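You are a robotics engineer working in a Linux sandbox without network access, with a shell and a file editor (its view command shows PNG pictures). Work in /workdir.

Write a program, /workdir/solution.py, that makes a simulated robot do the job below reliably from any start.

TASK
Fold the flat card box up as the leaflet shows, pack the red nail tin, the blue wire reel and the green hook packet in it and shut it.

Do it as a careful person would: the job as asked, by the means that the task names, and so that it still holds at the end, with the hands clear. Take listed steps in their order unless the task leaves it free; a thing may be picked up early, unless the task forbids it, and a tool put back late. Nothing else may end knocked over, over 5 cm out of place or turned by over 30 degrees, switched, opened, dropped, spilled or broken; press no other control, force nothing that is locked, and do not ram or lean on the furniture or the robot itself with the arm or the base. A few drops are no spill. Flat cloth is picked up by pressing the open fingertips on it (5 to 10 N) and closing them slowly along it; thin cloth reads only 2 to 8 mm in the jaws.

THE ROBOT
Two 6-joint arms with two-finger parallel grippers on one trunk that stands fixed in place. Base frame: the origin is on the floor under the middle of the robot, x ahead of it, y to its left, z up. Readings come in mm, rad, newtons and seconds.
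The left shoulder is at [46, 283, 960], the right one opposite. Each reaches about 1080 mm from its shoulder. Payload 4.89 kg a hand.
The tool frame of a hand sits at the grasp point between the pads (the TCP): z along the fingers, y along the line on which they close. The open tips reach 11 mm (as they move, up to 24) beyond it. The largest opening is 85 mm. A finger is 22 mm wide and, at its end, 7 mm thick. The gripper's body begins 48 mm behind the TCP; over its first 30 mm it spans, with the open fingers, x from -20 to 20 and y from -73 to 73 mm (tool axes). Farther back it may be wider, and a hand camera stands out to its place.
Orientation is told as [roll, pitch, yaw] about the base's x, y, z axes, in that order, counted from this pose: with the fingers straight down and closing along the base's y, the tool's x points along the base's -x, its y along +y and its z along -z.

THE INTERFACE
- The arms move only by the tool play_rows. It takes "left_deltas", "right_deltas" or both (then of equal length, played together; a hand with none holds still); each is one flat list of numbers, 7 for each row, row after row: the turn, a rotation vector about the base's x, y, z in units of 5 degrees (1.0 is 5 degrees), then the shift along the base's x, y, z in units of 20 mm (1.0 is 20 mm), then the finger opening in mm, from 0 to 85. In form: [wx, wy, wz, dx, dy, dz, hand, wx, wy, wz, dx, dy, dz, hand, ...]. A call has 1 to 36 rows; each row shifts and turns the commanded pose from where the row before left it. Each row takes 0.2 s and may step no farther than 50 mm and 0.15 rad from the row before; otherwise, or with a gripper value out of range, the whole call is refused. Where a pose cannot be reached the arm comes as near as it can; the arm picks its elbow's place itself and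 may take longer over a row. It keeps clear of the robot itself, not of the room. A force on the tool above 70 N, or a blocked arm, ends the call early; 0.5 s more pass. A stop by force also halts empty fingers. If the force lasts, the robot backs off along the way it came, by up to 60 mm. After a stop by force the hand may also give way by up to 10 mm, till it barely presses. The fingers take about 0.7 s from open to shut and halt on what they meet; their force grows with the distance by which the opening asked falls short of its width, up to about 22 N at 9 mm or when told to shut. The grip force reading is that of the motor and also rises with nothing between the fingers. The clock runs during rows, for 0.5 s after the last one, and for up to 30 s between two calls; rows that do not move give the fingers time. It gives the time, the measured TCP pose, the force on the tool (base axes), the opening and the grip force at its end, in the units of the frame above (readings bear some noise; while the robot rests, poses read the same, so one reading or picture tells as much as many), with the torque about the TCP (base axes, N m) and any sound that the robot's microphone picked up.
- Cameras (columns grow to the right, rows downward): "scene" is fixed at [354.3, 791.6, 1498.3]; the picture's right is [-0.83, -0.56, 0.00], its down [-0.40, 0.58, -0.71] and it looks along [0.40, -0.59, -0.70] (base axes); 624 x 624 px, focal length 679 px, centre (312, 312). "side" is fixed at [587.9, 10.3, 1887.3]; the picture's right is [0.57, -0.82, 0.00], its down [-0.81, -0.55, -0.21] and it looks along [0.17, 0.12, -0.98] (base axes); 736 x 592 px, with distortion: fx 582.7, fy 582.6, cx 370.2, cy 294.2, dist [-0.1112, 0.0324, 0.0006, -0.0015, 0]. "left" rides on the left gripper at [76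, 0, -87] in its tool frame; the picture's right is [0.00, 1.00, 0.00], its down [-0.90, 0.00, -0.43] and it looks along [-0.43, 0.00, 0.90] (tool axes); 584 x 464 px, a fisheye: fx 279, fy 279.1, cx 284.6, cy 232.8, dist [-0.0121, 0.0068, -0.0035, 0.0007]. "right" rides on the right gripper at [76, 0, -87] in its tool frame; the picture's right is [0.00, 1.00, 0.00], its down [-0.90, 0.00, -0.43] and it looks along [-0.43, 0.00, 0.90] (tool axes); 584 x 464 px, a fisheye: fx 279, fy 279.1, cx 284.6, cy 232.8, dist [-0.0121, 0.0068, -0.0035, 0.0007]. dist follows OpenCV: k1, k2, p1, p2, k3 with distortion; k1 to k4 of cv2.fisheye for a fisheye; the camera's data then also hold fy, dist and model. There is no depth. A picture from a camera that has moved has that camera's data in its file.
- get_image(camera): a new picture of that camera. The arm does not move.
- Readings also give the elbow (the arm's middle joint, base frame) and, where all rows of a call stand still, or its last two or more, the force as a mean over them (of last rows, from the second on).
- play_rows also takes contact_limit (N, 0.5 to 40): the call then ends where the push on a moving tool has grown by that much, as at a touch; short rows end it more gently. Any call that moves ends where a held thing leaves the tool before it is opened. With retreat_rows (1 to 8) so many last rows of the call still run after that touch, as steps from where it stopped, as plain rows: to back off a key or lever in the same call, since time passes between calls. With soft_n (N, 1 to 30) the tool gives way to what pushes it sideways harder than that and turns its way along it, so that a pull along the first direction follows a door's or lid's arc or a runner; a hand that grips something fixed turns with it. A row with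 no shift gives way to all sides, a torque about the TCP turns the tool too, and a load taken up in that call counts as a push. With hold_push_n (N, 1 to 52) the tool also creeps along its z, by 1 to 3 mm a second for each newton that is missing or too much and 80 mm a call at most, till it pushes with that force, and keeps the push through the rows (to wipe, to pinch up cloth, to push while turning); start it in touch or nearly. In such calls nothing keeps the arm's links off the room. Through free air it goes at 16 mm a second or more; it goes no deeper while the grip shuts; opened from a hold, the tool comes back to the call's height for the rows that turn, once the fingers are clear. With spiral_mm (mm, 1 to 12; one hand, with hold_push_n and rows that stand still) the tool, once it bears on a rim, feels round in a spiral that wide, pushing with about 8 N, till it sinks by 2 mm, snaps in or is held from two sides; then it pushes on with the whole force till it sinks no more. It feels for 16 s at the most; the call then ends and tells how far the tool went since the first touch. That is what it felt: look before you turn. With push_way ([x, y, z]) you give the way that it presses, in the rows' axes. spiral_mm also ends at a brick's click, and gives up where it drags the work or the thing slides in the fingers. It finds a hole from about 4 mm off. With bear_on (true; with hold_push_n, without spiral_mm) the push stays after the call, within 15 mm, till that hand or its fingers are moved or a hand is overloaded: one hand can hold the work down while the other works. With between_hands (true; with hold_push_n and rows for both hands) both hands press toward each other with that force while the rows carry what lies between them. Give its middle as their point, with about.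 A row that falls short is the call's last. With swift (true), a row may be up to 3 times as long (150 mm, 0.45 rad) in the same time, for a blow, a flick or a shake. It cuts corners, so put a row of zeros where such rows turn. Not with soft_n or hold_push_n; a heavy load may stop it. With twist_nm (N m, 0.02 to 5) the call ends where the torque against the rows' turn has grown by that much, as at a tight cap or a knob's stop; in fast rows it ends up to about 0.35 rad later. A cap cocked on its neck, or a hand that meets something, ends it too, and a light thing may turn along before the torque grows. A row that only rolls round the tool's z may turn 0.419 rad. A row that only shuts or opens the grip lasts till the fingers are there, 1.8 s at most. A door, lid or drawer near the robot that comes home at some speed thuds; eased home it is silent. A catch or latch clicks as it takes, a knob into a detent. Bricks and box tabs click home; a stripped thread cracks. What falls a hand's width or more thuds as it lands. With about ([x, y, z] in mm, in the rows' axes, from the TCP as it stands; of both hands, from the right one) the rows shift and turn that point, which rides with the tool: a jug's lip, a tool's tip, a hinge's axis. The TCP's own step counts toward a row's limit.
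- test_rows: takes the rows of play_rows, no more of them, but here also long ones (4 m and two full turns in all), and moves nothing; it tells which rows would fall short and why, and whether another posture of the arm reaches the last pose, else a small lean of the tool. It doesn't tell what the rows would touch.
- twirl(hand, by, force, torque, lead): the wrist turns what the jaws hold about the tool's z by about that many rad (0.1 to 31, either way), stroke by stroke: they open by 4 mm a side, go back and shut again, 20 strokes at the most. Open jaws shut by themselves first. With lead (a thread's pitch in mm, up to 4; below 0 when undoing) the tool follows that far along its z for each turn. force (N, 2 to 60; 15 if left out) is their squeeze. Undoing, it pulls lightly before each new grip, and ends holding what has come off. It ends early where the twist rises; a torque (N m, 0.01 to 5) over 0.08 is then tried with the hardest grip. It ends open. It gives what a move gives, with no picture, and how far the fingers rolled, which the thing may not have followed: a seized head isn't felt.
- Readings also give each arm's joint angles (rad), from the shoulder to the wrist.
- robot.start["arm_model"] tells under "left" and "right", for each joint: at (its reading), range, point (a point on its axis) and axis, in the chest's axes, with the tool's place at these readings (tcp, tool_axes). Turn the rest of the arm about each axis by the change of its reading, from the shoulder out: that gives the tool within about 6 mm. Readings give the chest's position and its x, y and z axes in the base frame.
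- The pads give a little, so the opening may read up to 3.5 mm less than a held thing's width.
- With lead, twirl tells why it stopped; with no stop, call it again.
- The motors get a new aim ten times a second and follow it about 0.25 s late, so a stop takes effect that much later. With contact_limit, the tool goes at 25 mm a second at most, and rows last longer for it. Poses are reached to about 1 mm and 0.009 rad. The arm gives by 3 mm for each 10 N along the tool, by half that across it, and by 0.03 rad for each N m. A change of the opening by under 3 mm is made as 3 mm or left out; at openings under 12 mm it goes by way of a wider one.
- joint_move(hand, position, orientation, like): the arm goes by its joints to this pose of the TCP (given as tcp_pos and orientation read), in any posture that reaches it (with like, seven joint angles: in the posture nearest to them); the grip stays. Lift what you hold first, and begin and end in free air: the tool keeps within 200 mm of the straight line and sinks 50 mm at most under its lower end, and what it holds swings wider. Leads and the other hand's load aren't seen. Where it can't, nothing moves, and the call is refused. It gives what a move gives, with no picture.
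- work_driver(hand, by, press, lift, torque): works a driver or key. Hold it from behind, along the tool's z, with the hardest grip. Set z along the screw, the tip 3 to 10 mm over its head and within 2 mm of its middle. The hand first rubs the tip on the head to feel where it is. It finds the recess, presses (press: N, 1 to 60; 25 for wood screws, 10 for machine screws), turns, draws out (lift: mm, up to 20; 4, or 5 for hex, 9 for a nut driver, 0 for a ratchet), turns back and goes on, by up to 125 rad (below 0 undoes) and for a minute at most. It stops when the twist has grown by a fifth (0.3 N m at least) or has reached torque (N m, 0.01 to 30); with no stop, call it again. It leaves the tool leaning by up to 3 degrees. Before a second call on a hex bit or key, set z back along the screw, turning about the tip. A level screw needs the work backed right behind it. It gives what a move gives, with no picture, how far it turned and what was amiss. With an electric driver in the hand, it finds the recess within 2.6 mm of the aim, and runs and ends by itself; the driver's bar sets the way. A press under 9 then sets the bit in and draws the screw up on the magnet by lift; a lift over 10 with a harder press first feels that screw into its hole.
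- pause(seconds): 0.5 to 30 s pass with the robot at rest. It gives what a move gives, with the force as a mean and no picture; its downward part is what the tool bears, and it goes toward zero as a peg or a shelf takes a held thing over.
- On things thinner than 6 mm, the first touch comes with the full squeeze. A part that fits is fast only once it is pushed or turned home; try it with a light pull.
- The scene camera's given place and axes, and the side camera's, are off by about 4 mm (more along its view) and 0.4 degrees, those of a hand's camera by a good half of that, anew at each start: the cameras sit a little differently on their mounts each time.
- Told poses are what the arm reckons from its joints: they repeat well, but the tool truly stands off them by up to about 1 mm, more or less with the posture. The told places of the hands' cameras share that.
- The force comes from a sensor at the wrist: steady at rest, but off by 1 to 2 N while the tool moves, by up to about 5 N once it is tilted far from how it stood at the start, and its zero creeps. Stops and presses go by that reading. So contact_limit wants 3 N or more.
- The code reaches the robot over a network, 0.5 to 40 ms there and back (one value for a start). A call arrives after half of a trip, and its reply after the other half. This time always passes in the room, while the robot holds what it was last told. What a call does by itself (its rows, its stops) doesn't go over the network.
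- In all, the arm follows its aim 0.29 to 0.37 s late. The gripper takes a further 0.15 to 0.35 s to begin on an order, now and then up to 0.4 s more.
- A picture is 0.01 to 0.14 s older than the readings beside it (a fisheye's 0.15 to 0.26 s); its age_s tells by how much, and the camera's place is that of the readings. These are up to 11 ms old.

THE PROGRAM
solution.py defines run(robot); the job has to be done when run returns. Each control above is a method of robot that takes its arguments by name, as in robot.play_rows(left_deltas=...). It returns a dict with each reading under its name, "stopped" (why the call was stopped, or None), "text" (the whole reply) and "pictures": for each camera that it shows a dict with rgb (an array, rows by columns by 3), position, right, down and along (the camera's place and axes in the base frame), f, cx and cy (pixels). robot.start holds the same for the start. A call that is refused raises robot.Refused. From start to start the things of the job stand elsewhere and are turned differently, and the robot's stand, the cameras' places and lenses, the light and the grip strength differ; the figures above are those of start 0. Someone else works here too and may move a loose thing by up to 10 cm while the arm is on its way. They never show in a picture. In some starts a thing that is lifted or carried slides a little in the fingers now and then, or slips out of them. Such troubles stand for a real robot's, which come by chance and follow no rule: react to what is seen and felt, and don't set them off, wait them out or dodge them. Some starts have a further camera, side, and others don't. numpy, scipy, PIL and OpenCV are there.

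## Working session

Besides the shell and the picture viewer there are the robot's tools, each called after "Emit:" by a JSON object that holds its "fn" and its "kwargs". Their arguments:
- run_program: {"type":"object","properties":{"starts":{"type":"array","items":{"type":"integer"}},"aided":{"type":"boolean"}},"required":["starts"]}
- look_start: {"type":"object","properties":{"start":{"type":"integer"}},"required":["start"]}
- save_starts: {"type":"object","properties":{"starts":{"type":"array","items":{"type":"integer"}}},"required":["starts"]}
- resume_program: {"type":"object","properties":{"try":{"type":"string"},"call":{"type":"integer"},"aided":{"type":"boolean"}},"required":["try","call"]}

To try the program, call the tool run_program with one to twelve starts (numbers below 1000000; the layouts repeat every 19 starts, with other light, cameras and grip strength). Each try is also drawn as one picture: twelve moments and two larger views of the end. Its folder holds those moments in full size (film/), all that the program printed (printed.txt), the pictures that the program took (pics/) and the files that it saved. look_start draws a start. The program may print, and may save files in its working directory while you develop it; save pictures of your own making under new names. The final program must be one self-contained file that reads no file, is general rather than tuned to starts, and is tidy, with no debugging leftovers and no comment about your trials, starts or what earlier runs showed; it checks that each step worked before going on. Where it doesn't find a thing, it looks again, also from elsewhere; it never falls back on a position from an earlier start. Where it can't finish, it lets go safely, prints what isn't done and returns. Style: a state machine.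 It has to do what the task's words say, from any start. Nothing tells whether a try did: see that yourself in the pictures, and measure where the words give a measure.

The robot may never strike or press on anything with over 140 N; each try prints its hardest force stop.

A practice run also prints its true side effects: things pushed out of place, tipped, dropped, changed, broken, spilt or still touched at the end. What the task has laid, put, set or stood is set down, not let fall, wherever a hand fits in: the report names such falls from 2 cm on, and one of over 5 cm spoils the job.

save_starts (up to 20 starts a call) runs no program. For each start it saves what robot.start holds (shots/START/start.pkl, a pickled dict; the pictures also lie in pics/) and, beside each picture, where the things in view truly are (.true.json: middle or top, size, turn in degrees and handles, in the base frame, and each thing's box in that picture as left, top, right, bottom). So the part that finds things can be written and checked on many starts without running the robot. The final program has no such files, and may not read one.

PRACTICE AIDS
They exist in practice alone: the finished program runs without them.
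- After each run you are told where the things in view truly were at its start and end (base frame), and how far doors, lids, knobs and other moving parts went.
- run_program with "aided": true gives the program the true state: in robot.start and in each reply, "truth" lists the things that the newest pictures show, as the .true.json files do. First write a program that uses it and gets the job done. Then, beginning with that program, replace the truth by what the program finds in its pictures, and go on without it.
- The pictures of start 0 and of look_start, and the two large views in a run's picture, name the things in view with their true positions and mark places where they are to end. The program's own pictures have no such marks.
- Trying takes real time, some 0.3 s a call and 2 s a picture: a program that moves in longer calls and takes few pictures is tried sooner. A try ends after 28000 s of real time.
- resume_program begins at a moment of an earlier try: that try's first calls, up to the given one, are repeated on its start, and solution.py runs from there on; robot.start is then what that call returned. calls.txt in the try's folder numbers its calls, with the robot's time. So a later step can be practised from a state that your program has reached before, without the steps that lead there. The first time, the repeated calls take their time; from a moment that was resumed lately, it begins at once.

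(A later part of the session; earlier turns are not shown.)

```bash
cd /workdir; cat src/2_vision.py
```

```text
# ---------------------------------------------------------------- seeing

class View:
    """One picture with its camera. `mount` corrects the camera's told place and turn, `gains` its colour cast."""

    def __init__(self, name, picture, mount, gains):
        self.name, self.data = name, picture
        self.rgb = cv2.GaussianBlur(np.float32(picture["rgb"] * gains), (0, 0), 0.7)
        self.remount(mount)

    def remount(self, mount):
        told = np.array([self.data[k] for k in ("right", "down", "along")], float).T
        self.position = np.array(self.data["position"], float) + told @ mount[:3]
        self.axes = told @ Rotation.from_rotvec(np.radians(mount[3:])).as_matrix()

    def project(self, points):
        data = self.data
        x, y, z = np.moveaxis((points - self.position) @ self.axes, -1, 0)
        if data.get("model") == "fisheye":
            r = np.hypot(x, y) + 1e-9
            angle = np.arctan2(r, z)
            scale = angle * np.polyval([*data["dist"][::-1], 1], angle ** 2) / r
            a, b, seen = x * scale, y * scale, angle < 1.0
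        else:
            a, b = x / np.maximum(z, 1), y / np.maximum(z, 1)
            k1, k2, p1, p2, k3 = data.get("dist", [0] * 5)
            r2 = np.minimum(a * a + b * b, 9)
            scale, seen = np.polyval([k3, k2, k1, 1], r2), r2 < 1
            a, b = (a * scale + 2 * p1 * a * b + p2 * (r2 + 2 * a * a),
                    b * scale + 2 * p2 * a * b + p1 * (r2 + 2 * b * b))
        pixels = np.stack([data["f"] * a + data["cx"], data.get("fy", data["f"]) * b + data["cy"]], -1)
        return np.where(seen[..., None], pixels - 0.5, -1000.0)

    def colours(self, pixels):
        """Colours at a 2-d array of pixel places; black outside the picture."""
        return cv2.remap(self.rgb, pixels.astype(np.float32), None, cv2.INTER_LINEAR)

    def plan(self, frame, us, vs, z=0):
        """The picture laid on a level plane: a row for each u, a column for each v."""
        return self.colours(self.project(frame.world(np.stack(np.broadcast_arrays(us[:, None], vs, z), -1))))


def lit(rgb):
    """False on the black gripper, in deep shade and outside the picture."""
    return rgb.max(-1) > 42


def cardness(rgb):
    return np.where(lit(rgb), np.clip(-8 * (blueness(rgb) + 0.07), -1, 1), np.nan)


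def colour_gains(views):
    """Gains that give the table, the bluest large thing before the robot, its own colour in these pictures."""
    rgb = np.array([view.plan(Frame((0, 0, TABLE_HEIGHT)), np.arange(670.0, 950, 5), np.arange(-420.0, 520, 5))
                    for view in views])
    rgb = rgb[lit(rgb)]
    table = np.median(rgb[blueness(rgb) > np.percentile(blueness(rgb), 75)], axis=0)
    return vec(*TABLE_TINT) * table[1] / table


def face_normal(corners):
    return unit(np.cross(corners[1] - corners[0], corners[2] - corners[1]))


def first_hit(faces, eye, points):
    """How far the rays from the eye through the points run to the first face, in units of their length."""
    rays, nearest = points - eye, np.full(len(points), np.inf)
    for corners in faces.values():
        normal = face_normal(corners)
        run = (corners[0] - eye) @ normal / (rays @ normal + 1e-12)
        inward = np.cross(normal, np.roll(corners, -1, 0) - corners)
        inside = ((eye + run[:, None] * rays) @ inward.T >= (corners * inward).sum(1)).all(1)
        nearest = np.where(inside & (run > 0), np.minimum(nearest, run), nearest)
    return nearest


class Edges:
    """Points on those edges of a model that an eye can see. `outer` marks the model's outline."""

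    def __init__(self, faces, eye, spacing, names=None, thickness=CARD):
        corners = np.vstack(list(faces.values()))
        rows, start = [], 0
        for name, face in faces.items():
            normal = face_normal(face)
            for i in range(len(face) if names is None or name in names else 0):
                j = (i + 1) % len(face)
                count = max(1, round(np.linalg.norm(face[j] - face[i]) / spacing))
                rows += [(start + i, start + j, (k + 0.5) / count, *normal) for k in range(count)]
            start += len(face)
        rows = np.array(rows)
        first, second, share, normal = rows[:, 0].astype(int), rows[:, 1].astype(int), rows[:, 2:3], rows[:, 3:]
        along = unit(corners[second] - corners[first])
        points = corners[first] + share * (corners[second] - corners[first])
        out = unit(np.cross(along, points - eye))
        out *= np.sign((out * np.cross(along, normal)).sum(1, keepdims=True))
        bulge = out * np.abs((out * normal).sum(1, keepdims=True)) * thickness / 2
        depth = np.linalg.norm(points - eye, axis=1)
        behind = np.minimum(*[(first_hit(faces, eye, points + gap * out) - 1) * depth for gap in (1.5, 4.5)])
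        keep = behind > 9
        self.first, self.second, self.share, self.bulge = first[keep], second[keep], share[keep], bulge[keep]
        self.out, self.along, self.outer = out[keep], along[keep], np.isinf(behind[keep])

    def points(self, faces):
        corners = np.vstack(list(faces.values()))
        return corners[self.first] + self.share * (corners[self.second] - corners[self.first]) + self.bulge

    def profiles(self, view, frame, faces, reach):
        """Each point's pixel, its outward direction in the picture and the colours across it, by half pixels."""
        points = self.points(faces)
        pixels, ahead, out = (view.project(frame.world(points + d)) for d in (0, self.along, self.out))
        normal = unit((ahead - pixels)[:, ::-1] * (1, -1))
        normal *= np.sign((normal * (out - pixels)).sum(1, keepdims=True))
        steps = np.arange(-2 * reach, 2 * reach + 1) / 2
        return pixels, normal, view.colours(pixels[:, None] + steps[:, None] * normal[:, None])


def edge_strength(colours):
    """Relative change of colour over two pixels along profiles; nil next to anything unlit."""
    a, b = colours[:, :-4], colours[:, 4:]
    strength = np.linalg.norm(a - b, axis=-1) / (np.linalg.norm(colours, axis=-1).mean(1, keepdims=True) + 30)
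    return strength * lit(a) * lit(b)


def match_edges(view, frame, faces, edges, reach):
    """For each edge point: the picture's strongest edge near it, whether there is one, and if it is in sight."""
    pixels, normal, colours = edges.profiles(view, frame, faces, reach + 2)
    strength = edge_strength(colours)
    steps = (np.arange(strength.shape[1]) - strength.shape[1] // 2) / 2
    best = (strength * np.exp(-0.5 * (steps / reach) ** 2))[:, 2:-2].argmax(1) + 2
    before, peak, after = (strength[np.arange(len(best)), best + k] for k in (-2, 0, 2))
    offset = steps[best] + np.clip(0.5 * (after - before) / (2 * peak - before - after + 1e-6), -0.7, 0.7)
    in_sight = lit(colours).all(1)
    found = in_sight & (peak > 0.08) & (peak > np.maximum(before, after))
    return pixels + offset[:, None] * normal, normal, found, in_sight


def search(views, faces, frame, tint, shifts, turns, gap):
    """The frame, among these shifts and turns, where the model's outline best parts its tint from the ground."""
    score = np.zeros((len(turns), len(shifts)))
    for view in views:
        edges = Edges(faces, frame.local(view.position), 2.5 * gap)
        points, out = edges.points(faces)[edges.outer], edges.out[edges.outer]
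        for k, turn in enumerate(turns if len(points) else []):
            inner, outer = (view.colours(view.project(frame.moved(turn=turn).world(points + d * out) + shifts[:, None]))
                            for d in (-gap, gap))
            score[k] += np.nansum(tint(inner) - tint(outer), axis=1)
    k, i = np.unravel_index(score.argmax(), score.shape)
    return frame.moved(*shifts[i, :2], turns[k])


def grid(half_x, half_y, step):
    xs, ys = (np.arange(-(half // step), half // step + 1) * step for half in (half_x, half_y))
    return np.array([(x, y, 0) for x in xs for y in ys], float)


def search_card(views, angles, frame, half_x, half_y, half_turn):
    faces = card_faces(angles)
    frame = search(views, faces, frame, cardness, grid(half_x, half_y, 16), np.arange(-half_turn, half_turn + 1, 5), 14)
    frame = search(views, faces, frame, cardness, grid(18, 18, 6), np.arange(-6, 7, 2), 7)
    return search(views, faces, frame, cardness, grid(6, 6, 2), np.arange(-2, 2.1, 0.5), 3.5)


def fit_card(views, angles, frame, mounts=None):
    """Refine the frame and the folded hinges' angles (with `mounts`, also how the cameras sit).

    Returns the frame, the angles and the share of the outline in sight that lies on an edge of the pictures.
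    """
    hinges = [name for name, angle in angles.items() if abs(angle) > 5]
    cameras = list(mounts or [])
    spread = vec(30, 30, 10, *[4] * len(hinges), *[2, 2, 2, 0.25, 0.25, 0.25] * len(cameras))

    def model(x):
        x = x * spread
        for name, mount in zip(cameras, x[3 + len(hinges):].reshape(-1, 6)):
            mounts[name] = mount
        for view in views if mounts else []:
            view.remount(mounts[view.name])
        return frame.moved(*x[:3]), {**angles, **{n: angles[n] + d for n, d in zip(hinges, x[3:])}}

    def misses(x):
        pose, folds = model(x)
        faces = card_faces(folds)
        return np.concatenate([((view.project(pose.world(edges.points(faces))) - pixels) * normal).sum(1)[found & edges.outer]
                               for view, edges, (pixels, normal, found, _) in matches])

    def cost(x):
        miss = misses(x)
        return np.concatenate([np.sign(miss) * np.sqrt(np.log1p((2 * miss / 0.8) ** 2 / 4)), x])

    x = np.zeros(len(spread))
    for reach in (6, 4, 3):
        pose, folds = model(x)
        faces, matches = card_faces(folds), []
        for view in views:
            edges = Edges(faces, pose.local(view.position), 5)
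            matches.append((view, edges, match_edges(view, pose, faces, edges, reach)))
        x = least_squares(cost, x, max_nfev=12).x
    in_sight = sum((match[3] & edges.outer).sum() for _, edges, match in matches)
    return (*model(x), (np.abs(misses(x)) < 1.5).sum() / max(in_sight, 60))


def hinge_angle(views, angles, frame, name, trials):
    """The trial angle at which the panel's free edges show best; and how well.

    An edge that is seen in line with the hinge tells nothing, since the hinge shows as an edge at any angle.
    """
    panel = PANELS[name]
    axes, shift = card_placings(angles)[panel.parent]
    hinge, axis = axes @ panel.hinge + shift, axes @ np.cross(panel.outward, UP)
    scores = []
    for angle in trials:
        faces, score = card_faces({**angles, name: angle}), 0.0
        for view in views:
            eye = frame.local(view.position)
            edges = Edges(faces, eye, 4, [name])
            if len(edges.share):
                colours = edges.profiles(view, frame, faces, 4)[2]
                strength = edge_strength(colours)[:, 4:-4].max(1)
                off_hinge = np.abs(unit(edges.points(faces) - eye) @ unit(np.cross(axis, hinge - eye))) > 0.025
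                score += ((np.minimum(strength, 0.2) / 0.2 - 0.4) * lit(colours).all(1) * off_hinge).sum()
        scores.append(score)
    scores, trials = np.array(scores), np.array(trials)
    best = scores.argmax()
    near = (np.abs(trials - trials[best]) <= 6) & (scores >= scores[best] - 0.15 * abs(scores[best]))
    return float(trials[near].mean()), scores[best]


# The frame's origin lies on the table's front edge; `right` and `left` are the v of its ends.
Table = namedtuple("Table", "frame right left")


def find_table(views, card):
    """The front edge and the ends of the blue table that the card lies on."""
    def blue(frame, us, vs):
        plans = np.array([view.plan(frame, us, vs) for view in views])
        return (np.clip(blueness(plans), -0.15, 0.1) * lit(plans)).sum(0) / (lit(plans).sum(0) + 1e-3)

    def rise(profile):
        return profile[4:] - profile[:-4]

    us, vs, trials = np.arange(-320.0, 0), np.arange(-540.0, 541, 6), []
    for yaw in np.arange(-8, 8.1, 0.5):
        frame = Frame((card.origin[0], 0, card.origin[2]), yaw)
        steps = rise(blue(frame, us, vs).mean(1))
        trials.append((steps.max(), yaw, frame.world((us[steps.argmax() + 2], 0, 0))))
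    strength, yaw, origin = max(trials, key=lambda trial: trial[0])
    if strength < 0.04:
        return None
    frame, vs = Frame(origin, yaw), np.arange(-900.0, 901, 3)
    plans = np.array([view.plan(frame, np.arange(10.0, 450, 5), vs) for view in views])
    is_blue = lit(plans) & (blueness(plans) > -0.03) & (greenness(plans) < 0.06)
    on_table = vs[is_blue.sum((0, 1)) > 0.3 * lit(plans).sum((0, 1)) + 10]
    if not len(on_table):
        return None
    right, left = np.percentile(on_table, (0.5, 99.5))
    return Table(frame, right, left)


def spot_item(views, item, table):
    """Where on the table the item's tint stands out most against all that is round it, or None."""
    step = 3
    us, vs = np.arange(-69.0, 520, step), np.arange(table.right - 60, table.left + 60, step)
    places = table.frame.world(np.stack(np.broadcast_arrays(us[:, None], vs, 16), -1))
    total, weights = 0, 0
    for view in views:
        rgb = view.plan(table.frame, us, vs, 16)
        tint = item.tint(rgb)
        seen = (lit(rgb) | (tint > item.contrast)).astype(np.float32)

        def mean(size):
            cover = cv2.blur(seen, (size, size))
            return cv2.blur(tint * seen, (size, size)) / (cover + 1e-3), cover > 0.7

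        (inner, inner_seen), (outer, outer_seen) = mean(11), mean(5)
        ring = [tuple(np.round(vec(*cos_sin(a)) * (item_radius(item) + 30) / step).astype(int)) for a in range(0, 360, 45)]
        around = np.array([np.roll(np.where(outer_seen, outer, -1), shift, (0, 1)) for shift in ring])
        distance = np.linalg.norm(places - view.position, axis=-1)
        weight = inner_seen * ((around > -1).sum(0) >= 6) * ((view.position[2] - places[..., 2]) / distance) ** 6
        bare = inner_seen & (us > 0)[:, None] & (blueness(rgb) > 0)
        ground = np.maximum(around.max(0), np.median(tint[bare]) if bare.any() else -1)
        total, weights = total + weight * (inner - ground), weights + weight
    score = total / (weights + 0.02) * ((us > 0)[:, None] & (vs > table.right) & (vs < table.left))
    if score.max() < item.contrast:
        return None
    best = np.unravel_index(score.argmax(), score.shape)
    blob = (np.linalg.norm(places - places[best], axis=-1) < 30) & (score > 0.7 * score.max())
    return Frame((*places[blob].mean(0)[:2], table.frame.origin[2]))


def outline_item(views, item, frame):
    """The item's exact place and turn, from close pictures and a rough place."""
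    faces = item_faces(item)
    stages = ((21, 3, np.arange(-90, 90, 10), 5), (4, 1, np.arange(-10, 11, 2), 2.5))
    for half, step, turns, gap in stages:
        frame = search(views, faces, frame, item.tint, grid(half, half, step), [0] if is_round(item) else turns, gap)
    return frame
```

```bash
cd /workdir; cat src/3_arms.py
```

```text
# ---------------------------------------------------------------- moving

class Setback(Exception):
    """A step did not go as it should."""


class Slipped(Setback):
    """A carried thing has left the fingers."""


# Where the fingertips are (the middle between them), the tool's axes, and how far apart they stand.
Pose = namedtuple("Pose", "tip tool opening", defaults=[0.0])
HANDS = ("left", "right")
FINGER_HALF_WIDTH, FINGER_THICKNESS, WIDE_OPEN, PAD_GIVE = 11.0, 7.0, 85.0, 0.5


def tip_reach(opening):
    """How far the fingertips stand beyond the tool's point: they swing forward as they close."""
    return np.sqrt(57.5 ** 2 - (opening / 2 - 5.65) ** 2) - 33


class Arms:
    """Both arms, moved by their fingertips in the frame `self.frame`."""

    def __init__(self, robot):
        self.robot, self.reply = robot, robot.start
        self.frame = Frame((0, 0, TABLE_HEIGHT))
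        self.aims, self.carrying, self.heard = {}, False, ""
        self.openings = {hand: min(self.width(hand), WIDE_OPEN) for hand in HANDS}
        self.mounts = {hand: np.zeros(6) for hand in HANDS}
        self.gains = {hand: np.ones(3) for hand in HANDS}
        for hand in HANDS:
            self.sync(hand)

    def call(self, control, **arguments):
        try:
            self.reply = getattr(self.robot, control)(**arguments)
        except self.robot.Refused as refusal:
            raise Setback(f"a move was refused: {refusal}")
        self.heard += " ".join(re.findall(r"heard:.*", self.reply["text"]))

    def wait(self, seconds):
        self.call("pause", seconds=seconds)

    def view(self, hand):
        return View(hand, self.robot.get_image(camera=hand)["pictures"][hand], self.mounts[hand], self.gains[hand])

    def width(self, hand):
        return max(self.reply[f"{hand}_width"], 0.0)

    def measured(self, hand):
        tool = Rotation.from_euler("xyz", self.reply[f"{hand}_orientation"]).as_matrix() @ TOOL_DOWN
        return vec(*self.reply[f"{hand}_tcp_pos"]), tool

    def sync(self, hand):
        self.aims[hand] = self.measured(hand)

    def at(self, hand):
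        point, tool = self.measured(hand)
        tip = self.frame.local(point + tool[:, 2] * tip_reach(self.width(hand)))
        return Pose(tip, self.frame.tool_local(tool), self.openings[hand])

    def rows(self, routes, step, jaws):
        """Rows for the hands' routes, played leg by leg together; and for each row, its leg."""
        rows, legs = {hand: [] for hand in routes}, []
        for leg in range(max(map(len, routes.values()))):
            ends, count = {}, 1
            for hand, route in routes.items():
                pose = route[min(leg, len(route) - 1)]
                point, tool = self.aims[hand]
                tip, opening = point + tool[:, 2] * tip_reach(self.openings[hand]), self.openings[hand]
                shift = self.frame.world(pose.tip) - tip
                turn = Rotation.from_matrix(self.frame.tool_world(pose.tool) @ tool.T).as_rotvec()
                ends[hand] = tip, tool, opening, shift, turn, pose.opening
                count = max(count, np.linalg.norm(shift) / step, np.linalg.norm(turn) / 0.13)
            count = int(np.ceil(count - 1e-6))
            legs += [leg] * count
            for hand, (tip, tool, opening, shift, turn, last_opening) in ends.items():
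                for share in np.arange(1, count + 1) / count:
                    axes = Rotation.from_rotvec(share * turn).as_matrix() @ tool
                    point = tip + share * shift - axes[:, 2] * tip_reach(opening + share * (last_opening - opening))
                    rows[hand].append([*(np.degrees(turn) / count / 5), *((point - self.aims[hand][0]) / 20),
                                       last_opening if jaws is None else jaws])
                    self.aims[hand] = point, axes
                self.openings[hand] = last_opening
        return rows, legs

    def move(self, routes, step=35, settle=0, jaws=None, push=None, **options):
        """Play the routes, `step` mm a row at most, and then `settle` still rows. True if it ended at a touch.

        `jaws` is an opening to ask for instead of the poses' own; `push` is a force to keep up.
        """
        rows, legs = self.rows(routes, step, jaws)
        if push is not None:
            options.update(hold_push_n=float(np.linalg.norm(push)), push_way=(self.frame.axes @ unit(push)).tolist())
        for hand in rows:
            rows[hand] += [[0] * 6 + rows[hand][-1][6:]] * settle
        for first in range(0, len(legs) + settle, 36):
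            deltas = {f"{hand}_deltas": [float(x) for row in rows[hand][first:first + 36] for x in row] for hand in rows}
            self.call("play_rows", **deltas, **options)
            stopped, short = self.reply["stopped"], "out of reach" in self.reply["text"]
            if stopped or short or push is not None:
                for hand in rows:
                    self.sync(hand)
            if stopped and "as much as was asked" in stopped:
                return True
            if stopped and "held thing left" in stopped:
                if self.carrying:
                    raise Slipped("it slipped out of the fingers")
                leg = legs[min(first + int(re.search(r"row (\d+)", stopped).group(1)), len(legs)) - 1]
                rest = {hand: route[min(leg, len(route) - 1):] for hand, route in routes.items()}
                return self.move(rest, step, settle, jaws, **options)
            if stopped or short:
                raise Setback(stopped or "a pose was out of reach")
        return False

    def go(self, hand, *route, **options):
        return self.move({hand: route}, **options)

    def hop(self, goals, height=110, **options):
        """Up, across and down."""
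        routes = {}
        for hand, goal in goals.items():
            here = self.at(hand)
            routes[hand] = [pose._replace(tip=vec(*pose.tip[:2], max(pose.tip[2], height))) for pose in (here, goal)] + [goal]
        self.move(routes, **options)

    def shift(self, hand, by, **options):
        here = self.at(hand)
        return self.go(hand, here._replace(tip=here.tip + by), **options)

    def feel(self, hand, pose, step=3, **options):
        """Go slowly toward the pose; True if the hand met something."""
        return self.go(hand, pose, step=step, contact_limit=4, **options)
```

```bash
cd /workdir; sed -n 1,330p src/4_job.py
```

```text
# ---------------------------------------------------------------- the hands' ways round the card

# A panel that a fingertip folds over its hinge. `inward` is the way it folds; `grasp` is the hand's tool
# (aside, spin); `past` is how far it is bent and `seconds` how long, since the card springs back.
Crease = namedtuple("Crease", "hinge inward length grasp past seconds")
SIDE_V, WING_V = -40, 255
CREASES = {
    "far side": Crease(vec(HALF_U, SIDE_V, 0), -U, WALL, (10, 0), 151, 15),
    "near side": Crease(vec(-HALF_U, SIDE_V, 0), U, WALL, (10, 0), 155, 15),
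    "flap": Crease(vec(0, FLAP_V, 0), -V, FLAP, (0, -90), 118, 1),
    "far wing": Crease(vec(LID_HALF, WING_V, 0), -U, WING, (-10, 0), 158, 10),
    "near wing": Crease(vec(-LID_HALF, WING_V, 0), U, WING, (-10, 0), 158, 10),
}
# Where each hinge has to rest. The flap is left springy: pressing on the front wall, it keeps the lid shut.
RESTING = {"side": (83, 103), "ear": (80, 105), "wing": (87, 112), "flap": (52, 80)}

EDGE_DISTANCE = 62           # from the table's edge to the box's middle, so that the near panels overhang
WORK_AREA = np.array([(-160, -225, 0), (200, -225, 0), (200, 300, 0), (60, 405, 0), (-160, 405, 0)])
REST_FRONT = Pose((35, -215, 175), aim(-4, 12))
REST_BACK = Pose((35, 265, 175), aim(-4, -12))
REST_BEHIND = Pose((35, 420, 175), aim(-4, -12))


def lookout(name, rest):
    """A pose near the resting one from which the panel is not seen edge-on."""
    if name == "flap":
        return REST_BACK._replace(tip=vec(*REST_BACK.tip) + 10 * V)
    if name.startswith("near"):
        return Pose(vec(*rest.tip) + 35 * U, rot(V, 21) @ rest.tool)
    return rest._replace(tip=vec(*rest.tip) - 35 * U)


def crease_pose(crease, angle, radius):
    """The fingers' narrow side against the panel's underside. Below the table's edge they lean, to scoop it up."""
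    lean = np.interp(angle, (60, 120), (35, 10)) if crease.inward @ U > 0 else 0
    tool, (c, s), inward = aim(lean, *crease.grasp), cos_sin(angle), crease.inward
    contact = crease.hinge + CARD / 2 * UP + radius * (UP * s - inward * c) - CARD / 2 * (UP * c + inward * s)
    return Pose(contact - FINGER_HALF_WIDTH * np.sign(tool[:, 0] @ inward) * tool[:, 0], tool)


def ear_pose(su, sv, angle, opening=0, z=36, outward=0):
    c, s = cos_sin(angle)
    return Pose((su * (HALF_U + 1 + outward - 41 * s), sv * (EAR_V + 41 * c), z), aim(0, 0, su * sv * (angle - 90)), opening)


def raising_pose(angle, u):
    """A finger under the front wall and the inner wall, while these swing up as one."""
    tool, (c, s) = aim(0, 45), cos_sin(angle)
    contact = vec(u, -HALF_V - 98 * c - CARD / 2 * s, 98 * s + CARD / 2 * (1 - c))
    return Pose(contact - FINGER_THICKNESS * tool[:, 1], tool)


def rolling_pose(angle):
    """One finger rolls the inner wall over by this angle, while the other backs the front wall."""
    (c, s), (top_c, top_s) = cos_sin(angle), cos_sin(min(0.8 * angle, 95))
    hinge = vec(0, -HALF_V + WALL_TOP * top_s, WALL + CARD / 2 + WALL_TOP * top_c)
    contact = hinge + np.interp(angle, (110, 145), (39, 54)) * vec(0, s, c) + CARD / 2 * vec(0, -c, s)
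    contact[2] = max(contact[2], 6)
    if angle <= 64:
        tool, opening = aim(0, 45), np.interp(angle, (0, 20), (30, 65))
        back = FINGER_THICKNESS * np.interp(angle, (35, 55), (1, 0)) + opening / 2
        return Pose(contact - back * tool[:, 1], tool, opening)
    return spanning_pose(vec(0, -HALF_V - 1.8, min(np.interp(angle, (64, 120), (32, 26)), contact[2])), contact)


def spanning_pose(first, second):
    """The fingertips at two points on the box's middle line, the first nearer to the front."""
    span = second - first
    return Pose((first + second) / 2, aim(0, np.degrees(np.arctan2(span[2], span[1]))), min(np.linalg.norm(span), WIDE_OPEN))


def flap_grip_pose(flap, lift, opening=0, back=0):
    """The fingers round the flap, with the lid and the back wall lifted as one."""
    (c, s), swing = cos_sin(flap), rot(U, lift)
    tool = swing @ aim(0, flap - 90)
    grip = vec(0, HALF_V, CARD / 2) + swing @ vec(0, FLAP_V - HALF_V + 22 * c, 22 * s)
    return Pose(grip - back * tool[:, 2], tool, opening)


def lid_pose(wall, lid=0, radius=70):
    """One finger on the lid's outside; as the lid comes down, the other backs the back wall."""
    (wall_c, wall_s), (c, s), tool = cos_sin(wall), cos_sin(wall + lid), aim(0, -45)
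    hinge = vec(0, HALF_V + WALL * wall_c, CARD / 2 + WALL * wall_s)
    contact = hinge + radius * vec(0, c, s) + CARD / 2 * vec(0, s, -c)
    if lid <= 55:
        opening = np.interp(lid, (0, 30), (0, 83))
        back = FINGER_THICKNESS * np.interp(lid, (35, 55), (1, 0)) + opening / 2
        return Pose(contact + back * tool[:, 1], tool, opening)
    return spanning_pose(contact, vec(0, HALF_V + 1.8, np.interp(lid, (55, 70), (38, 45))))


def tucking_pose(v, z, lean):
    """The fingers' narrow side toward the box, with its lower edge at this place."""
    tool = aim(0, lean, 90)
    return Pose(vec(0, v, z) + FINGER_HALF_WIDTH * tool[:, 0], tool)


def hull_distance(points, point):
    """How far the point lies outside the points' hull, seen from above."""
    hull = cv2.convexHull(np.float32(points[:, :2]))
    return -cv2.pointPolygonTest(hull, (float(point[0]), float(point[1])), True)


# ---------------------------------------------------------------- the job

class Job(Arms):
    """A state machine. Each state is a method that does one step, checks it and returns the next state."""

    TRIES = {"align": 16, "clear": 8, "pack": 10, "recover": 12, "ears": 10, "sides": 7, "flaps": 9}

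    def __init__(self, robot):
        super().__init__(robot)
        self.table = self.holder = None
        self.angles, self.places = {}, {}
        self.done, self.bends = set(), Counter()

    def run(self):
        state, tries = "survey", Counter()
        while state != "finish":
            tries[state] += 1
            if tries[state] > self.TRIES.get(state, 4):
                print(f"Giving up at: {state}.")
                break
            try:
                state = self.enter(state)
            except Setback as setback:
                print(f"Setback at {state}: {setback}.")
                state = "recover"
        self.finish()

    def enter(self, state):
        return getattr(self, state)()

    def next_state(self):
        """The first step, in the leaflet's order, that is still to do."""
        if self.table is None:
            return "survey"
        if "shut" in self.done:
            return "finish" if "stowed" in self.done else "stow"
        if self.unfolded("side", "ear", "front wall", "flap", "wing"):
            if self.in_the_way():
                return "clear"
            if not self.aligned():
                return "align"
        for state, kinds in (("sides", ["side"]), ("ears", ["ear"]), ("front_wall", ["front wall"]), ("flaps", ["flap", "wing"])):
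            if self.unfolded(*kinds):
                return state
        return "pack" if self.unpacked() else "shut"

    def unfolded(self, *kinds):
        return [name for kind in kinds for name in PANELS if name.endswith(kind) and name not in self.done]

    def unpacked(self):
        return [item for item in ITEMS if item.name not in self.done]

    @property
    def front(self):
        """The hand on the side of the box's front wall."""
        return "right" if self.frame.side > 0 else "left"

    @property
    def back(self):
        return "left" if self.frame.side > 0 else "right"

    # ------------------------------------------------------------ looking

    def overhead(self, hand, x, y, height, spin=0):
        """A pose to look down from, given in the robot's own frame and kept off the wall on its right."""
        y = max(y, self.table.right + 60 if self.table else -370)
        return Pose(self.frame.local((x, y, TABLE_HEIGHT + height)), self.frame.tool_local(aim(0, 0, spin)), WIDE_OPEN)

    def look_over_table(self, spreads=(410, 180), x=790):
        views = []
        for spread in spreads:
            self.hop({"left": self.overhead("left", x, spread, 290), "right": self.overhead("right", x, -spread, 290)},
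                     height=200, settle=2)
            views += [self.view(hand) for hand in HANDS]
        return views

    def look_from(self, poses):
        self.hop(poses, settle=2)
        return [self.view(hand) for hand in poses]

    def track(self, views):
        """Bring the box's frame up to date."""
        frame, _, quality = fit_card(views, self.angles, self.frame)
        if quality < 0.8:
            again = fit_card(views, self.angles, search_card(views, self.angles, self.frame, 130, 130, 30))
            if again[2] > quality:
                frame, _, quality = again
        if quality < 0.5:
            raise Setback("the box is not to be seen where it was")
        self.frame = frame

    def measure(self, views, name, trials=range(0, 116, 2)):
        self.angles[name] = hinge_angle(views, self.angles, self.frame, name, trials)[0]
        return self.angles[name]

    def check_fold(self, hand, rest, name):
        """Measure a hinge, and count it as done if it rests where it should."""
        views = self.look_from({hand: lookout(name, rest)}) + self.look_from({hand: rest})
        low, high = RESTING[name.split()[-1]]
        self.angles[name] = (low + high) / 2
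        self.track(views)
        for panel in carried_by(name):
            self.measure(views[:1], panel, range(-60 if "ear" in panel.split() else 0, 112, 2))
        if low <= self.angles[name] <= high:
            self.done.add(name)
        self.track(views)

    def survey(self):
        """Find the card, the table and the items, and learn how the hands' cameras really sit."""
        self.bends["survey"] += 1
        self.gains = {hand: np.ones(3) for hand in HANDS}
        views = self.look_over_table(x=790 - 50 * (self.bends["survey"] - 1))
        self.gains = {hand: colour_gains([view for view in views if view.name == hand]) for hand in HANDS}
        views = [View(view.name, view.data, self.mounts[view.name], self.gains[view.name]) for view in views]
        guesses = [search_card(views[-2:], {}, Frame((800, 0, TABLE_HEIGHT), yaw, side), 150, 300, 60)
                   for yaw, side in ((0, 1), (180, -1))]
        frame, _, quality = max((fit_card(views, {}, guess, self.mounts) for guess in guesses), key=lambda fit: fit[2])
        if quality < 0.65:
            raise Setback("the flat card is not to be seen")
        middle, close = frame.world((0, 80, 0)), []
        for hand, other, side in (("left", "right", 1), ("right", "left", -1)):
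            away = self.overhead(other, 720, -side * 400, 290)
            for spin in (-80, 80):
                y = np.clip(middle[1] + 0.7 * spin, -60 if side > 0 else -200, 200 if side > 0 else 60)
                self.hop({hand: self.overhead(hand, min(middle[0], 770), y, 190, spin), other: away}, height=190, settle=2)
                close.append(self.view(hand))
        frame = Frame((*frame.origin[:2], self.table_height(frame)), frame.yaw, frame.side)
        frame, _, quality = fit_card(views + close, {}, frame, self.mounts)
        table = find_table(views, frame)
        if quality < 0.65 or table is None:
            raise Setback("the card has moved, or the table's edge is not to be seen")
        self.frame, self.table = frame, table
        for item in ITEMS:
            self.places[item] = spot_item(views, item, table) or self.seek(item)
        return self.next_state()

    def table_height(self, card):
        """Touch the flat card with the right hand."""
        spots = card.world([(-50, v, 0) for v in (-50, 50, 200)])
        touch = Pose(self.frame.local(min(spots, key=lambda spot: abs(spot[1] + 50))), self.frame.tool_local(aim()))
        self.hop({"right": touch._replace(tip=touch.tip + 22 * UP)})
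        if not self.feel("right", touch._replace(tip=touch.tip - 15 * UP), step=2):
            raise Setback("the table was not felt")
        height = self.frame.world(self.at("right").tip)[2] - CARD + PAD_GIVE
        self.shift("right", 30 * UP, step=15)
        return height

    def seek(self, item):
        """Look for an item over the whole table, from several places."""
        self.let_go()
        for x, spreads in ((790, (410, 180)), (700, (300,)), (840, (480, 260))):
            place = spot_item(self.look_over_table(spreads, x), item, self.table)
            if place:
                return place
        raise Setback(f"the {item.name} is not to be seen")

    # ------------------------------------------------------------ making room

    def work_frame(self):
        """Where the box is folded: between the arms, clear of the wall, with its near side beyond the table's edge."""
        table, side = self.table.frame, self.frame.side
        v = max(-30 * side, self.table.right + (480 if side > 0 else 570))
        return Frame(table.world((EDGE_DISTANCE, v, 0)), table.yaw + (side < 0) * 180, side)

    def misalignment(self):
        goal = self.work_frame()
        return goal.origin - self.frame.origin, wrap(goal.yaw - self.frame.yaw)

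    def table_edge(self, v):
        """The u at which the table's edge passes under the card here."""
        first, second = self.frame.local(self.table.frame.world([0 * V, V]))
        return first[0] + (v - first[1]) * (second - first)[0] / (second - first)[1]

    def slack(self):
        """How far the card may lie off its place, across and along."""
        return (28, 45) if "front wall" in self.done else (16, 35) if self.angles else (6, 24)

    def aligned(self):
        across, along = self.slack()
        return (all(abs(self.table_edge(v) + EDGE_DISTANCE) < across for v in (-225, WING_V))
                and abs(self.misalignment()[0][1]) < along)

    def clearance(self, item, point):
        """How far an item at this point stays from the card's way to its place and from the work there."""
        shift, turn = self.misalignment()
        corners = np.vstack(list(card_faces({}).values()))
        swept = [self.frame.moved(*shift[:2] * share, turn * share).world(corners) for share in np.linspace(0, 1.2, 5)]
        areas = [self.frame.world(WORK_AREA)] if self.aligned() else [self.work_frame().world(WORK_AREA), np.vstack(swept)]
        return min(hull_distance(area, point) for area in areas) - item_radius(item)

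    def in_the_way(self):
        return [item for item in self.unpacked() if self.clearance(item, self.places[item].origin) < 10]

    def clear(self):
        """Set an item that is in the way down on the nearest free part of the table."""
        item, table = self.in_the_way()[0], self.table
        spots = [table.frame.world((u, v, 0)) for u in range(70, 240, 10) for v in np.arange(table.right + 55, table.left - 55, 10)]
        spots = [spot for spot in spots if spot[0] < 860 and abs(spot[1]) < 600 and self.clearance(item, spot) > 36 and
                 all(np.linalg.norm(spot - self.places[other].origin) > 105 for other in self.unpacked() if other != item)]
        if not spots:
            raise Setback(f"there is no free place for the {item.name}")
        spot = min(spots, key=lambda spot: np.linalg.norm(spot - self.places[item].origin))
        hand = self.pick(item)
        self.put(hand, item, self.frame.local(spot))
        self.look_at_item(hand, item)
        return self.next_state()

    def align(self):
        """Bring the card to its place: roughly by dragging it, then exactly by pushing its edges."""
        self.let_go()
        self.track(self.look_from({self.front: REST_FRONT, self.back: REST_BACK}))
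        if self.aligned() or self.in_the_way():
            return self.next_state()
        surplus = min(-self.table_edge(v) - EDGE_DISTANCE for v in (SIDE_V, WING_V))
        if surplus > 40 or abs(self.misalignment()[0][1]) > self.slack()[1]:
            self.drag(short_by=np.clip(surplus, 0, 10))
        else:
            self.push_edges()
        return "align"

    def slide(self, fingers, frame):
        """Take the fingertips along to the same places in another frame, and lift them off."""
        self.frame = frame
        self.move({hand: [pose] for hand, pose in fingers.items()}, step=6, settle=1)
        self.move({hand: [pose._replace(tip=pose.tip + 30 * UP)] for hand, pose in fingers.items()}, step=10)
```

```bash
cd /workdir; sed -n 330,660p src/4_job.py
```

```text
        self.move({hand: [pose._replace(tip=pose.tip + 30 * UP)] for hand, pose in fingers.items()}, step=10)

    def drag(self, short_by):
        """Slide the card under two fingertips. They creep on it, so it follows only most of the way."""
        fingers = {self.front: Pose(vec(0, -25, -5), aim(10, 10)), self.back: Pose(vec(0, 245, -5), aim(10, -10))}
        self.hop({hand: pose._replace(tip=pose.tip + 25 * UP) for hand, pose in fingers.items()}, height=90)
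        for hand, pose in fingers.items():
            if not self.feel(hand, pose):
                raise Setback("the card is not under the finger")
            fingers[hand] = pose._replace(tip=vec(*pose.tip[:2], self.at(hand).tip[2] - 5))
        self.move({hand: [pose] for hand, pose in fingers.items()}, step=3)
        (shift, turn), start = self.misalignment(), self.frame
        self.slide(fingers, start.moved(shift[0] + short_by, 1.2 * shift[1], turn))
        self.frame = start.moved(0.7 * (shift[0] + short_by), shift[1], 0.5 * turn)

    def push_edges(self):
        """One fingertip pushes a side and the other a wing, each from where the card stands out."""
        fingers, outside = {}, {}
        for hand, kind, v, aside in ((self.front, "side", SIDE_V, 10), (self.back, "wing", WING_V, -10)):
            name = f"{'far' if self.table_edge(v) + EDGE_DISTANCE < 3 else 'near'} {kind}"
            crease, angle = CREASES[name], self.angles.get(name, 0)
            tool = aim(15 if name.startswith("far") and angle < 20 else 0, aside)
            edge = crease.hinge - crease.inward * max(crease.length * cos_sin(angle)[0], CARD / 2)
            fingers[hand] = Pose(edge - crease.inward * (FINGER_HALF_WIDTH + 0.7) - 4 * UP, tool)
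            outside[hand] = -6 * crease.inward
        self.hop({hand: pose._replace(tip=pose.tip + outside[hand] + 24 * UP) for hand, pose in fingers.items()}, height=90)
        for hand, pose in fingers.items():
            if self.feel(hand, pose._replace(tip=pose.tip + outside[hand]), step=2):
                if self.at(hand).tip[2] > 2 + FINGER_HALF_WIDTH * abs(pose.tool[2, 0]):
                    raise Setback("there is no bare table beside the card's edge")
                fingers[hand] = pose._replace(tip=vec(*pose.tip[:2], self.at(hand).tip[2] + 0.7))
        self.slide(fingers, self.work_frame())

    # ------------------------------------------------------------ folding

    def hold(self, hand, tip, aside, force, rest):
        """Pin the card to the table with one hand; the other looks from `rest` where it then lies."""
        other = self.back if hand == self.front else self.front
        if self.holder != (hand, tip):
            self.let_go()
            self.hop({other: rest})
            pose = Pose(vec(*tip), aim(0, aside))
            self.hop({hand: pose._replace(tip=pose.tip + UP * (14 if tip[2] > CARD or not self.angles else 58))})
            if not self.feel(hand, pose._replace(tip=pose.tip - 8 * UP), step=4) or self.at(hand).tip[2] > tip[2] + 7:
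                raise Setback("the card is not under the holding finger as it should be")
            self.holder = hand, tip
            self.shift(hand, 0, settle=5, push=-force * UP, bear_on=True)
            self.track(self.look_from({other: rest}))
        if np.linalg.norm(self.at(hand).tip[:2] - tip[:2]) > 12:
            raise Setback("the card has moved")
        return other

    def let_go(self):
        if self.holder:
            hand, self.holder = self.holder[0], None
            self.shift(hand, 32 * UP, step=12)
            self.sync(hand)

    def lift_edge(self, hand, crease):
        """Raise a panel that lies flat on the table, by pressing the fingers' side against its edge."""
        tool, inward, length = aim(0, *crease.grasp), crease.inward, crease.length
        outside = crease.hinge - inward * (length + FINGER_HALF_WIDTH + 5)

        def arc(start, first, last):
            return [Pose(start + length * (inward * (cos_sin(first)[0] - c) + UP * (s - cos_sin(first)[1])), tool)
                    for c, s in map(cos_sin, np.linspace(first, last, int(length / 6) + 3)[1:])]

        if not self.feel(hand, Pose(outside - 6 * UP, tool), step=2) or self.at(hand).tip[2] > 2:
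            raise Setback("there is no bare table beside the card's edge")
        z = self.at(hand).tip[2] + 0.3
        if not self.feel(hand, Pose(outside + 13 * inward + z * UP, tool), step=1):
            raise Setback("the card's edge was not felt")
        start = vec(*self.at(hand).tip[:2], z)
        self.go(hand, *[Pose(start, tool)] * 4, *arc(start, 0, 27), push=15 * inward)
        self.go(hand, *arc(self.at(hand).tip, 27, 57), push=13 * (0.77 * inward - 0.64 * UP))
        top = self.at(hand).tip
        self.go(hand, Pose(top + 3 * UP - 4 * inward, tool), Pose(outside + top[2] * UP, tool), Pose(outside + 6 * UP, tool), step=10)

    def fold_panel(self, hand, name, rest):
        """Fold a panel up and well past the upright, hold it there, and see where it comes to rest."""
        crease, angle = CREASES[name], self.angles.get(name, 0)
        radius = crease.length - 12.5
        if crease.inward @ U > 0:
            start = crease_pose(crease, -21, crease.length + 7)
            self.hop({hand: start._replace(tip=start.tip - 20 * U)})
            swing = [(-21, crease.length + 7), (-19, radius + 4)] + [(a, radius) for a in range(0, 91, 10)]
        else:
            self.hop({hand: Pose(crease.hinge - crease.inward * (crease.length + 16) + 9 * UP, aim(0, *crease.grasp))})
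            if angle < 20:
                self.lift_edge(hand, crease)
            swing = [(a, radius + extra) for a, extra in ((10, 12), (30, 6.5), (50, 2.5), (70, 0.5), (80, 0), (90, 0))]
        past = min(crease.past + 7 * self.bends[name] * (angle > 40), 168)
        self.bends[name] += angle > 40 or not self.bends[name]
        swing += [(a, radius) for a in np.linspace(100, past, 7)]
        self.go(hand, *[crease_pose(crease, *point) for point in swing], step=7, settle=2)
        self.wait(crease.seconds)
        self.go(hand, *[crease_pose(crease, a, radius) for a in np.arange(past - 10, 55, -9)], step=7)
        self.check_fold(hand, rest, name)

    def sides(self):
        name = self.unfolded("side")[0]
        hand = self.hold(self.back, (-20, -40, CARD) if name == "far side" else (10, 40, CARD), -35, 40, REST_FRONT)
        self.fold_panel(hand, name, REST_FRONT)
        return self.next_state()

    def ears(self):
        """Take an ear between the fingers and twist it in."""
        name = self.unfolded("front ear", "back ear")[0]
        su, sv = 1 if "far" in name else -1, 1 if "back" in name else -1
        holder, rest = (self.front, REST_BACK) if sv > 0 else (self.back, REST_FRONT)
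        hand = self.hold(holder, (0, -55 * sv, CARD), 35 * sv, 20, rest)
        angle = self.angles.get(name, 0)
        first, past = (angle, 164) if angle > 30 else (0, 157)
        self.hop({hand: ear_pose(su, sv, first, 56, outward=0 if first else 12)}, height=85)
        self.go(hand, ear_pose(su, sv, first, 14), ear_pose(su, sv, first), step=4, settle=4)
        if not 1 < self.width(hand) < 6:
            raise Setback(f"the {name} is not between the fingers")
        self.go(hand, *[ear_pose(su, sv, a) for a in np.linspace(first, past, 24)], settle=1)
        self.wait(5)
        self.go(hand, *[ear_pose(su, sv, a) for a in np.linspace(past, 90, 11)], ear_pose(su, sv, 90, 20), settle=3)
        self.go(hand, ear_pose(su, sv, 90, 20, z=75), step=13)
        self.check_fold(hand, rest, name)
        return self.next_state()

    def front_wall(self):
        """Raise the front wall, roll it over the ears, and pinch and press its tabs into their slots."""
        hand = self.hold(self.back, (0, 40, CARD), -35, 40, REST_FRONT)
        u = np.clip(self.table_edge(-225) - 20, -99, -90)
        self.hop({hand: Pose((u, -245, 14), aim(0, 45))})
        if self.feel(hand, Pose((u, -245, -30), aim(0, 45)), step=5):
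            raise Setback("the finger cannot get under the front wall")
        self.go(hand, *[raising_pose(a, np.interp(a, (55, 80), (u, 0))) for a in [*range(-14, 56, 6), *range(60, 91, 5)]],
                step=10, settle=1)
        self.heard = ""
        for angles in (range(0, 103, 6), range(108, 151, 6)):
            self.go(hand, *map(rolling_pose, angles), step=5, settle=3)
        for opening in (26, 18, 10):
            self.go(hand, Pose((0, -HALF_V - 1.8 + opening / 2, 6 + (26 - opening) / 8), aim(), opening), step=3, settle=4)
        for draw in (1, 4, 7, 10):              # the tabs rub on the base, so the arm may have to help the fingers
            self.go(hand, Pose((0, -EAR_V - draw, 8), aim()), settle=6)
            pinched = self.width(hand)
            if pinched < 10.5:
                break
        self.go(hand, Pose((0, -EAR_V, 8), aim(), 30), settle=3)
        self.hop({hand: Pose((0, -EAR_V, 72), aim())}, height=85)
        if self.feel(hand, Pose((0, -EAR_V, RIM - 6), aim()), step=2):
            self.shift(hand, 0, settle=8, push=-20 * UP)
        self.shift(hand, 30 * UP, step=12)
        self.angles.update({"front wall": 90, "wall top": 87, "inner wall": 93})
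        if not 6 < pinched < 12 or "click" not in self.heard:
            raise Setback("the front wall's tabs have not gone home")
        self.done.add("front wall")
        self.track(self.look_from({hand: REST_FRONT}))
        return self.next_state()

    def flaps(self):
        hand = self.hold(self.front, (0, 215, CARD), 35, 40, REST_BEHIND)
        self.fold_panel(hand, self.unfolded("flap", "wing")[0], REST_BEHIND)
        return self.next_state()

    # ------------------------------------------------------------ packing

    def grip_pose(self, item, point, spin, above=0):
        """The fingertips low on the sides of an item that stands at this point. They lean out to reach far ones."""
        lean = np.interp(self.frame.world(point)[0], (880, 970), (0, 14))
        return Pose(point + (5.5 + above) * UP, aim(lean, 0, spin), item.width)

    def look_at_item(self, hand, item):
        """Find an item from close above, following it if it has been moved."""
        for attempt, (aside, spin) in enumerate(((0, 0), (0, 0), (40, 50), (-40, -50))):
            point = self.frame.local(self.places[item].origin)
            self.hop({hand: self.grip_pose(item, point + aside * V, spin, 95)}, jaws=WIDE_OPEN, settle=2)
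            views = [self.view(hand)]
            place = spot_item(views, item, self.table)
            if place:
                moved = np.linalg.norm(place.origin - self.places[item].origin)
                self.places[item] = outline_item(views, item, place) if moved < 45 else place
                if moved < 45:
                    return
        self.places[item] = self.seek(item)
        raise Setback(f"the {item.name} was not where it had been seen")

    def pick(self, item):
        """Grip an item where it stands, with the hand on its side. Returns that hand."""
        self.let_go()
        hand, other = HANDS if self.places[item].origin[1] > self.frame.origin[1] + 20 * self.frame.side else HANDS[::-1]
        self.hop({other: self.overhead(other, 720, 400 if other == "left" else -400, 200)})
        self.look_at_item(hand, item)
        place = self.places[item]
        point = self.frame.local(place.origin)
        if is_round(item):
            others = [self.frame.local(self.places[o].origin) for o in ITEMS if o != item]
            spin = max((0, 45, -45, 90), key=lambda a: min(
                [75 - abs(a) / 10] + [np.linalg.norm(point + s * 42 * rot(UP, a) @ V - o) for o in others for s in (1, -1)]))
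        else:
            spin = wrap(self.frame.side * (place.yaw - self.frame.yaw), 180)
        point[2] = CARD * (hull_distance(np.vstack(list(card_faces(self.angles).values())), point) < 0)
        opening = item.width + 22
        self.go(hand, self.grip_pose(item, point, spin, 70), self.grip_pose(item, point, spin, 22), jaws=opening, step=20)
        if self.feel(hand, self.grip_pose(item, point, spin), step=5, jaws=opening):
            raise Setback(f"the fingers met something on the way down to the {item.name}")
        self.go(hand, self.grip_pose(item, point, spin), jaws=0, settle=5)
        if abs(self.width(hand) - item.width + 1.5) > 5:
            raise Setback(f"the {item.name} is not between the fingers")
        self.grip = point, self.grip_pose(item, point, spin)
        return hand

    def put(self, hand, item, goal, turn=None):
        """Carry the gripped item to the goal, as low as what lies between allows, and set it down."""
        start, grip = self.grip
        corners = np.vstack(list(card_faces(self.angles).values()))
        others = [self.frame.local(self.places[o].origin) for o in ITEMS if o != item]
        shares = np.linspace(0, 1, int(np.linalg.norm(goal - start) / 20) + 2)
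        points = [start + share * (goal - start) for share in shares]
        heights = [max([11] + [corners[:, 2].max() + 14] * (hull_distance(corners, point) < 70) +
                       [ITEM_HEIGHT + 12 for other in others if np.linalg.norm(point - other) < 100]) for point in points]
        swing = Rotation.from_rotvec(UP * np.radians(turn or 0))
        route = [Pose(vec(*point[:2], 5.5 + max(heights[max(k - 1, 0):k + 2])),
                      Rotation.from_rotvec(share * swing.as_rotvec()).as_matrix() @ grip.tool, item.width)
                 for k, (point, share) in enumerate(zip(points, shares))]
        down = route[-1]._replace(tip=goal + 5.5 * UP)
        self.carrying = True
        self.go(hand, *route, down._replace(tip=down.tip + 16 * UP), jaws=0, step=22)
        landed = self.feel(hand, down._replace(tip=down.tip - 5 * UP), jaws=0)
        self.carrying = False
        self.places[item] = Frame(self.frame.world((*goal[:2], 0)))
        self.shift(hand, 0, jaws=item.width + 14, settle=4)
        self.shift(hand, 75 * UP, jaws=item.width + 14, step=15)
        if not landed:
            raise Setback(f"the {item.name} did not touch down")

    def pack(self):
        item = self.unpacked()[0]
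        if not self.done & {other.name for other in ITEMS}:
            self.let_go()
        self.track(self.look_from({self.front: REST_FRONT, self.back: REST_BEHIND}))
        hand = self.pick(item)
        across = self.grip[1].tool[:, 1]
        self.put(hand, item, vec(*item.spot, CARD), wrap(np.degrees(np.arctan2(across[0], across[1])), 180))
        self.look_at_item(hand, item)
        if np.abs(self.frame.local(self.places[item].origin)[:2] - item.spot).max() < 12:
            self.done.add(item.name)
        return self.next_state()

    # ------------------------------------------------------------ shutting

    def shut(self):
        """Bring the lid over, tuck its flap in behind the front wall, and press it level."""
        self.let_go()
        self.track(self.look_from({self.front: REST_FRONT, self.back: REST_BEHIND}))
        front, back, flap = self.front, self.back, self.angles["flap"]
        self.hold(front, (0, -84.5, RIM + 2), 45, 15, REST_BEHIND)
        self.hop({back: flap_grip_pose(flap, 0, 40, 45)}, height=90)
        self.go(back, flap_grip_pose(flap, 0, 40), step=15)
        self.go(back, flap_grip_pose(flap, 0), settle=4)
        if not 1 < self.width(back) < 6:
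            raise Setback("the flap is not between the fingers")
        self.go(back, *[flap_grip_pose(flap, a) for a in range(4, 81, 4)], settle=1)
        self.go(back, *[flap_grip_pose(flap, a) for a in range(76, 31, -4)], flap_grip_pose(flap, 32, 36), settle=3)
        self.go(back, flap_grip_pose(flap, 32, 36, 50), step=15)
        self.go(back, Pose((0, 370, 220), aim(0, -10)), Pose((0, 375, 70), aim(0, -45)), lid_pose(16, 0, 158))
        self.go(back, *[lid_pose(a, 0, np.interp(a, (60, 90), (158, 70))) for a in range(18, 91, 3)], step=15, settle=1)
        self.go(back, *[lid_pose(90, a) for a in range(0, 49, 4)], step=15, settle=1)
        self.holder = None
        self.go(front, Pose(self.at(front).tip + (0, -6, 20), aim(0, 45)), Pose((0, -150, 100), aim(0, 45)), step=10)
        self.sync(front)
        self.go(front, tucking_pose(-135, 90, 20), tucking_pose(-125, 45, 20), tucking_pose(-94, 45, 20), step=15, settle=1)
        self.go(back, *[lid_pose(90, a) for a in np.linspace(50, 68, 8)], step=8, settle=2)
        self.go(front, tucking_pose(-97, 45, 20), tucking_pose(-100, 64, 20),
                *[tucking_pose(v, 62, np.interp(v, (-97, -76), (20, 10))) for v in range(-97, -75, 3)], step=8, settle=2)
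        self.go(back, *[lid_pose(90, a) for a in np.linspace(69, 78, 8)], settle=2)
        self.move({back: [lid_pose(90, a) for a in np.linspace(79, 88, 8)],
                   front: [tucking_pose(v, 62, 10) for v in np.linspace(-76, -80, 8)]}, settle=2)
        self.go(front, tucking_pose(-100, 64, 10), tucking_pose(-110, 100, 10), step=8)
        self.go(front, tucking_pose(-58, 95, 10), tucking_pose(-58, 72, 10))
        self.go(front, tucking_pose(-58, RIM + 3, 10), step=2, settle=2)
        here = self.at(back)
        self.go(back, Pose(here.tip + (0, 12, 40), here.tool, WIDE_OPEN), step=6)
        self.hop({back: REST_BEHIND})
        self.shift(front, 30 * UP, step=6)
        self.angles.update({"back wall": 89, "lid": 91, "flap": 89})
        views = self.look_from({front: REST_FRONT, back: Pose((35, 170, 110), aim(-4, -35))})
        self.track(views)
        if self.measure(views[1:], "lid", range(40, 98)) > 85:
            self.done.add("shut")
        return self.next_state()

    def stow(self):
        """Slide the shut box back from the table's edge."""
        tool = aim(0, 10)
        self.hop({self.front: Pose((-HALF_U - 25, 0, 28), tool)})
        self.go(self.front, Pose((-HALF_U - 12.5 + 55, 0, 28), tool), step=5)
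        self.shift(self.front, -15 * U, step=8)
        self.frame = Frame(self.frame.world(55 * U), self.frame.yaw, self.frame.side)
        views = self.look_from({self.front: REST_FRONT})
        self.track(views)
        self.done.add("stowed")
        return self.next_state()

    # ------------------------------------------------------------ setbacks and the end

    def hands_clear(self):
        self.let_go()
        self.carrying = False
        for hand in HANDS:
            self.sync(hand)
            if self.width(hand) > 1:
                self.shift(hand, 0, jaws=min(self.width(hand) + 20, WIDE_OPEN), settle=4)
            self.shift(hand, max(190 - self.at(hand).tip[2], 0) * UP, jaws=min(self.width(hand), WIDE_OPEN), step=15)
        self.hop({"left": self.overhead("left", 720, 400, 230), "right": self.overhead("right", 720, -400, 230)}, height=190)

    def recover(self):
        self.hands_clear()
        if self.table:
            self.track(self.look_from({self.front: REST_FRONT, self.back: REST_BACK}))
        return self.next_state()

    def finish(self):
        try:
            self.hands_clear()
        except Setback as setback:
            print(f"The hands could not be drawn clear: {setback}.")
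        left = [f"fold the {name}" for name in self.unfolded("side", "ear", "front wall", "flap", "wing")]
        left += [f"pack the {item.name}" for item in self.unpacked()] + ["shut the lid"] * ("shut" not in self.done)
        print(f"Not done: {', '.join(left)}." if left else "The box is folded, packed and shut.")


def run(robot):
    Job(robot).run()
```

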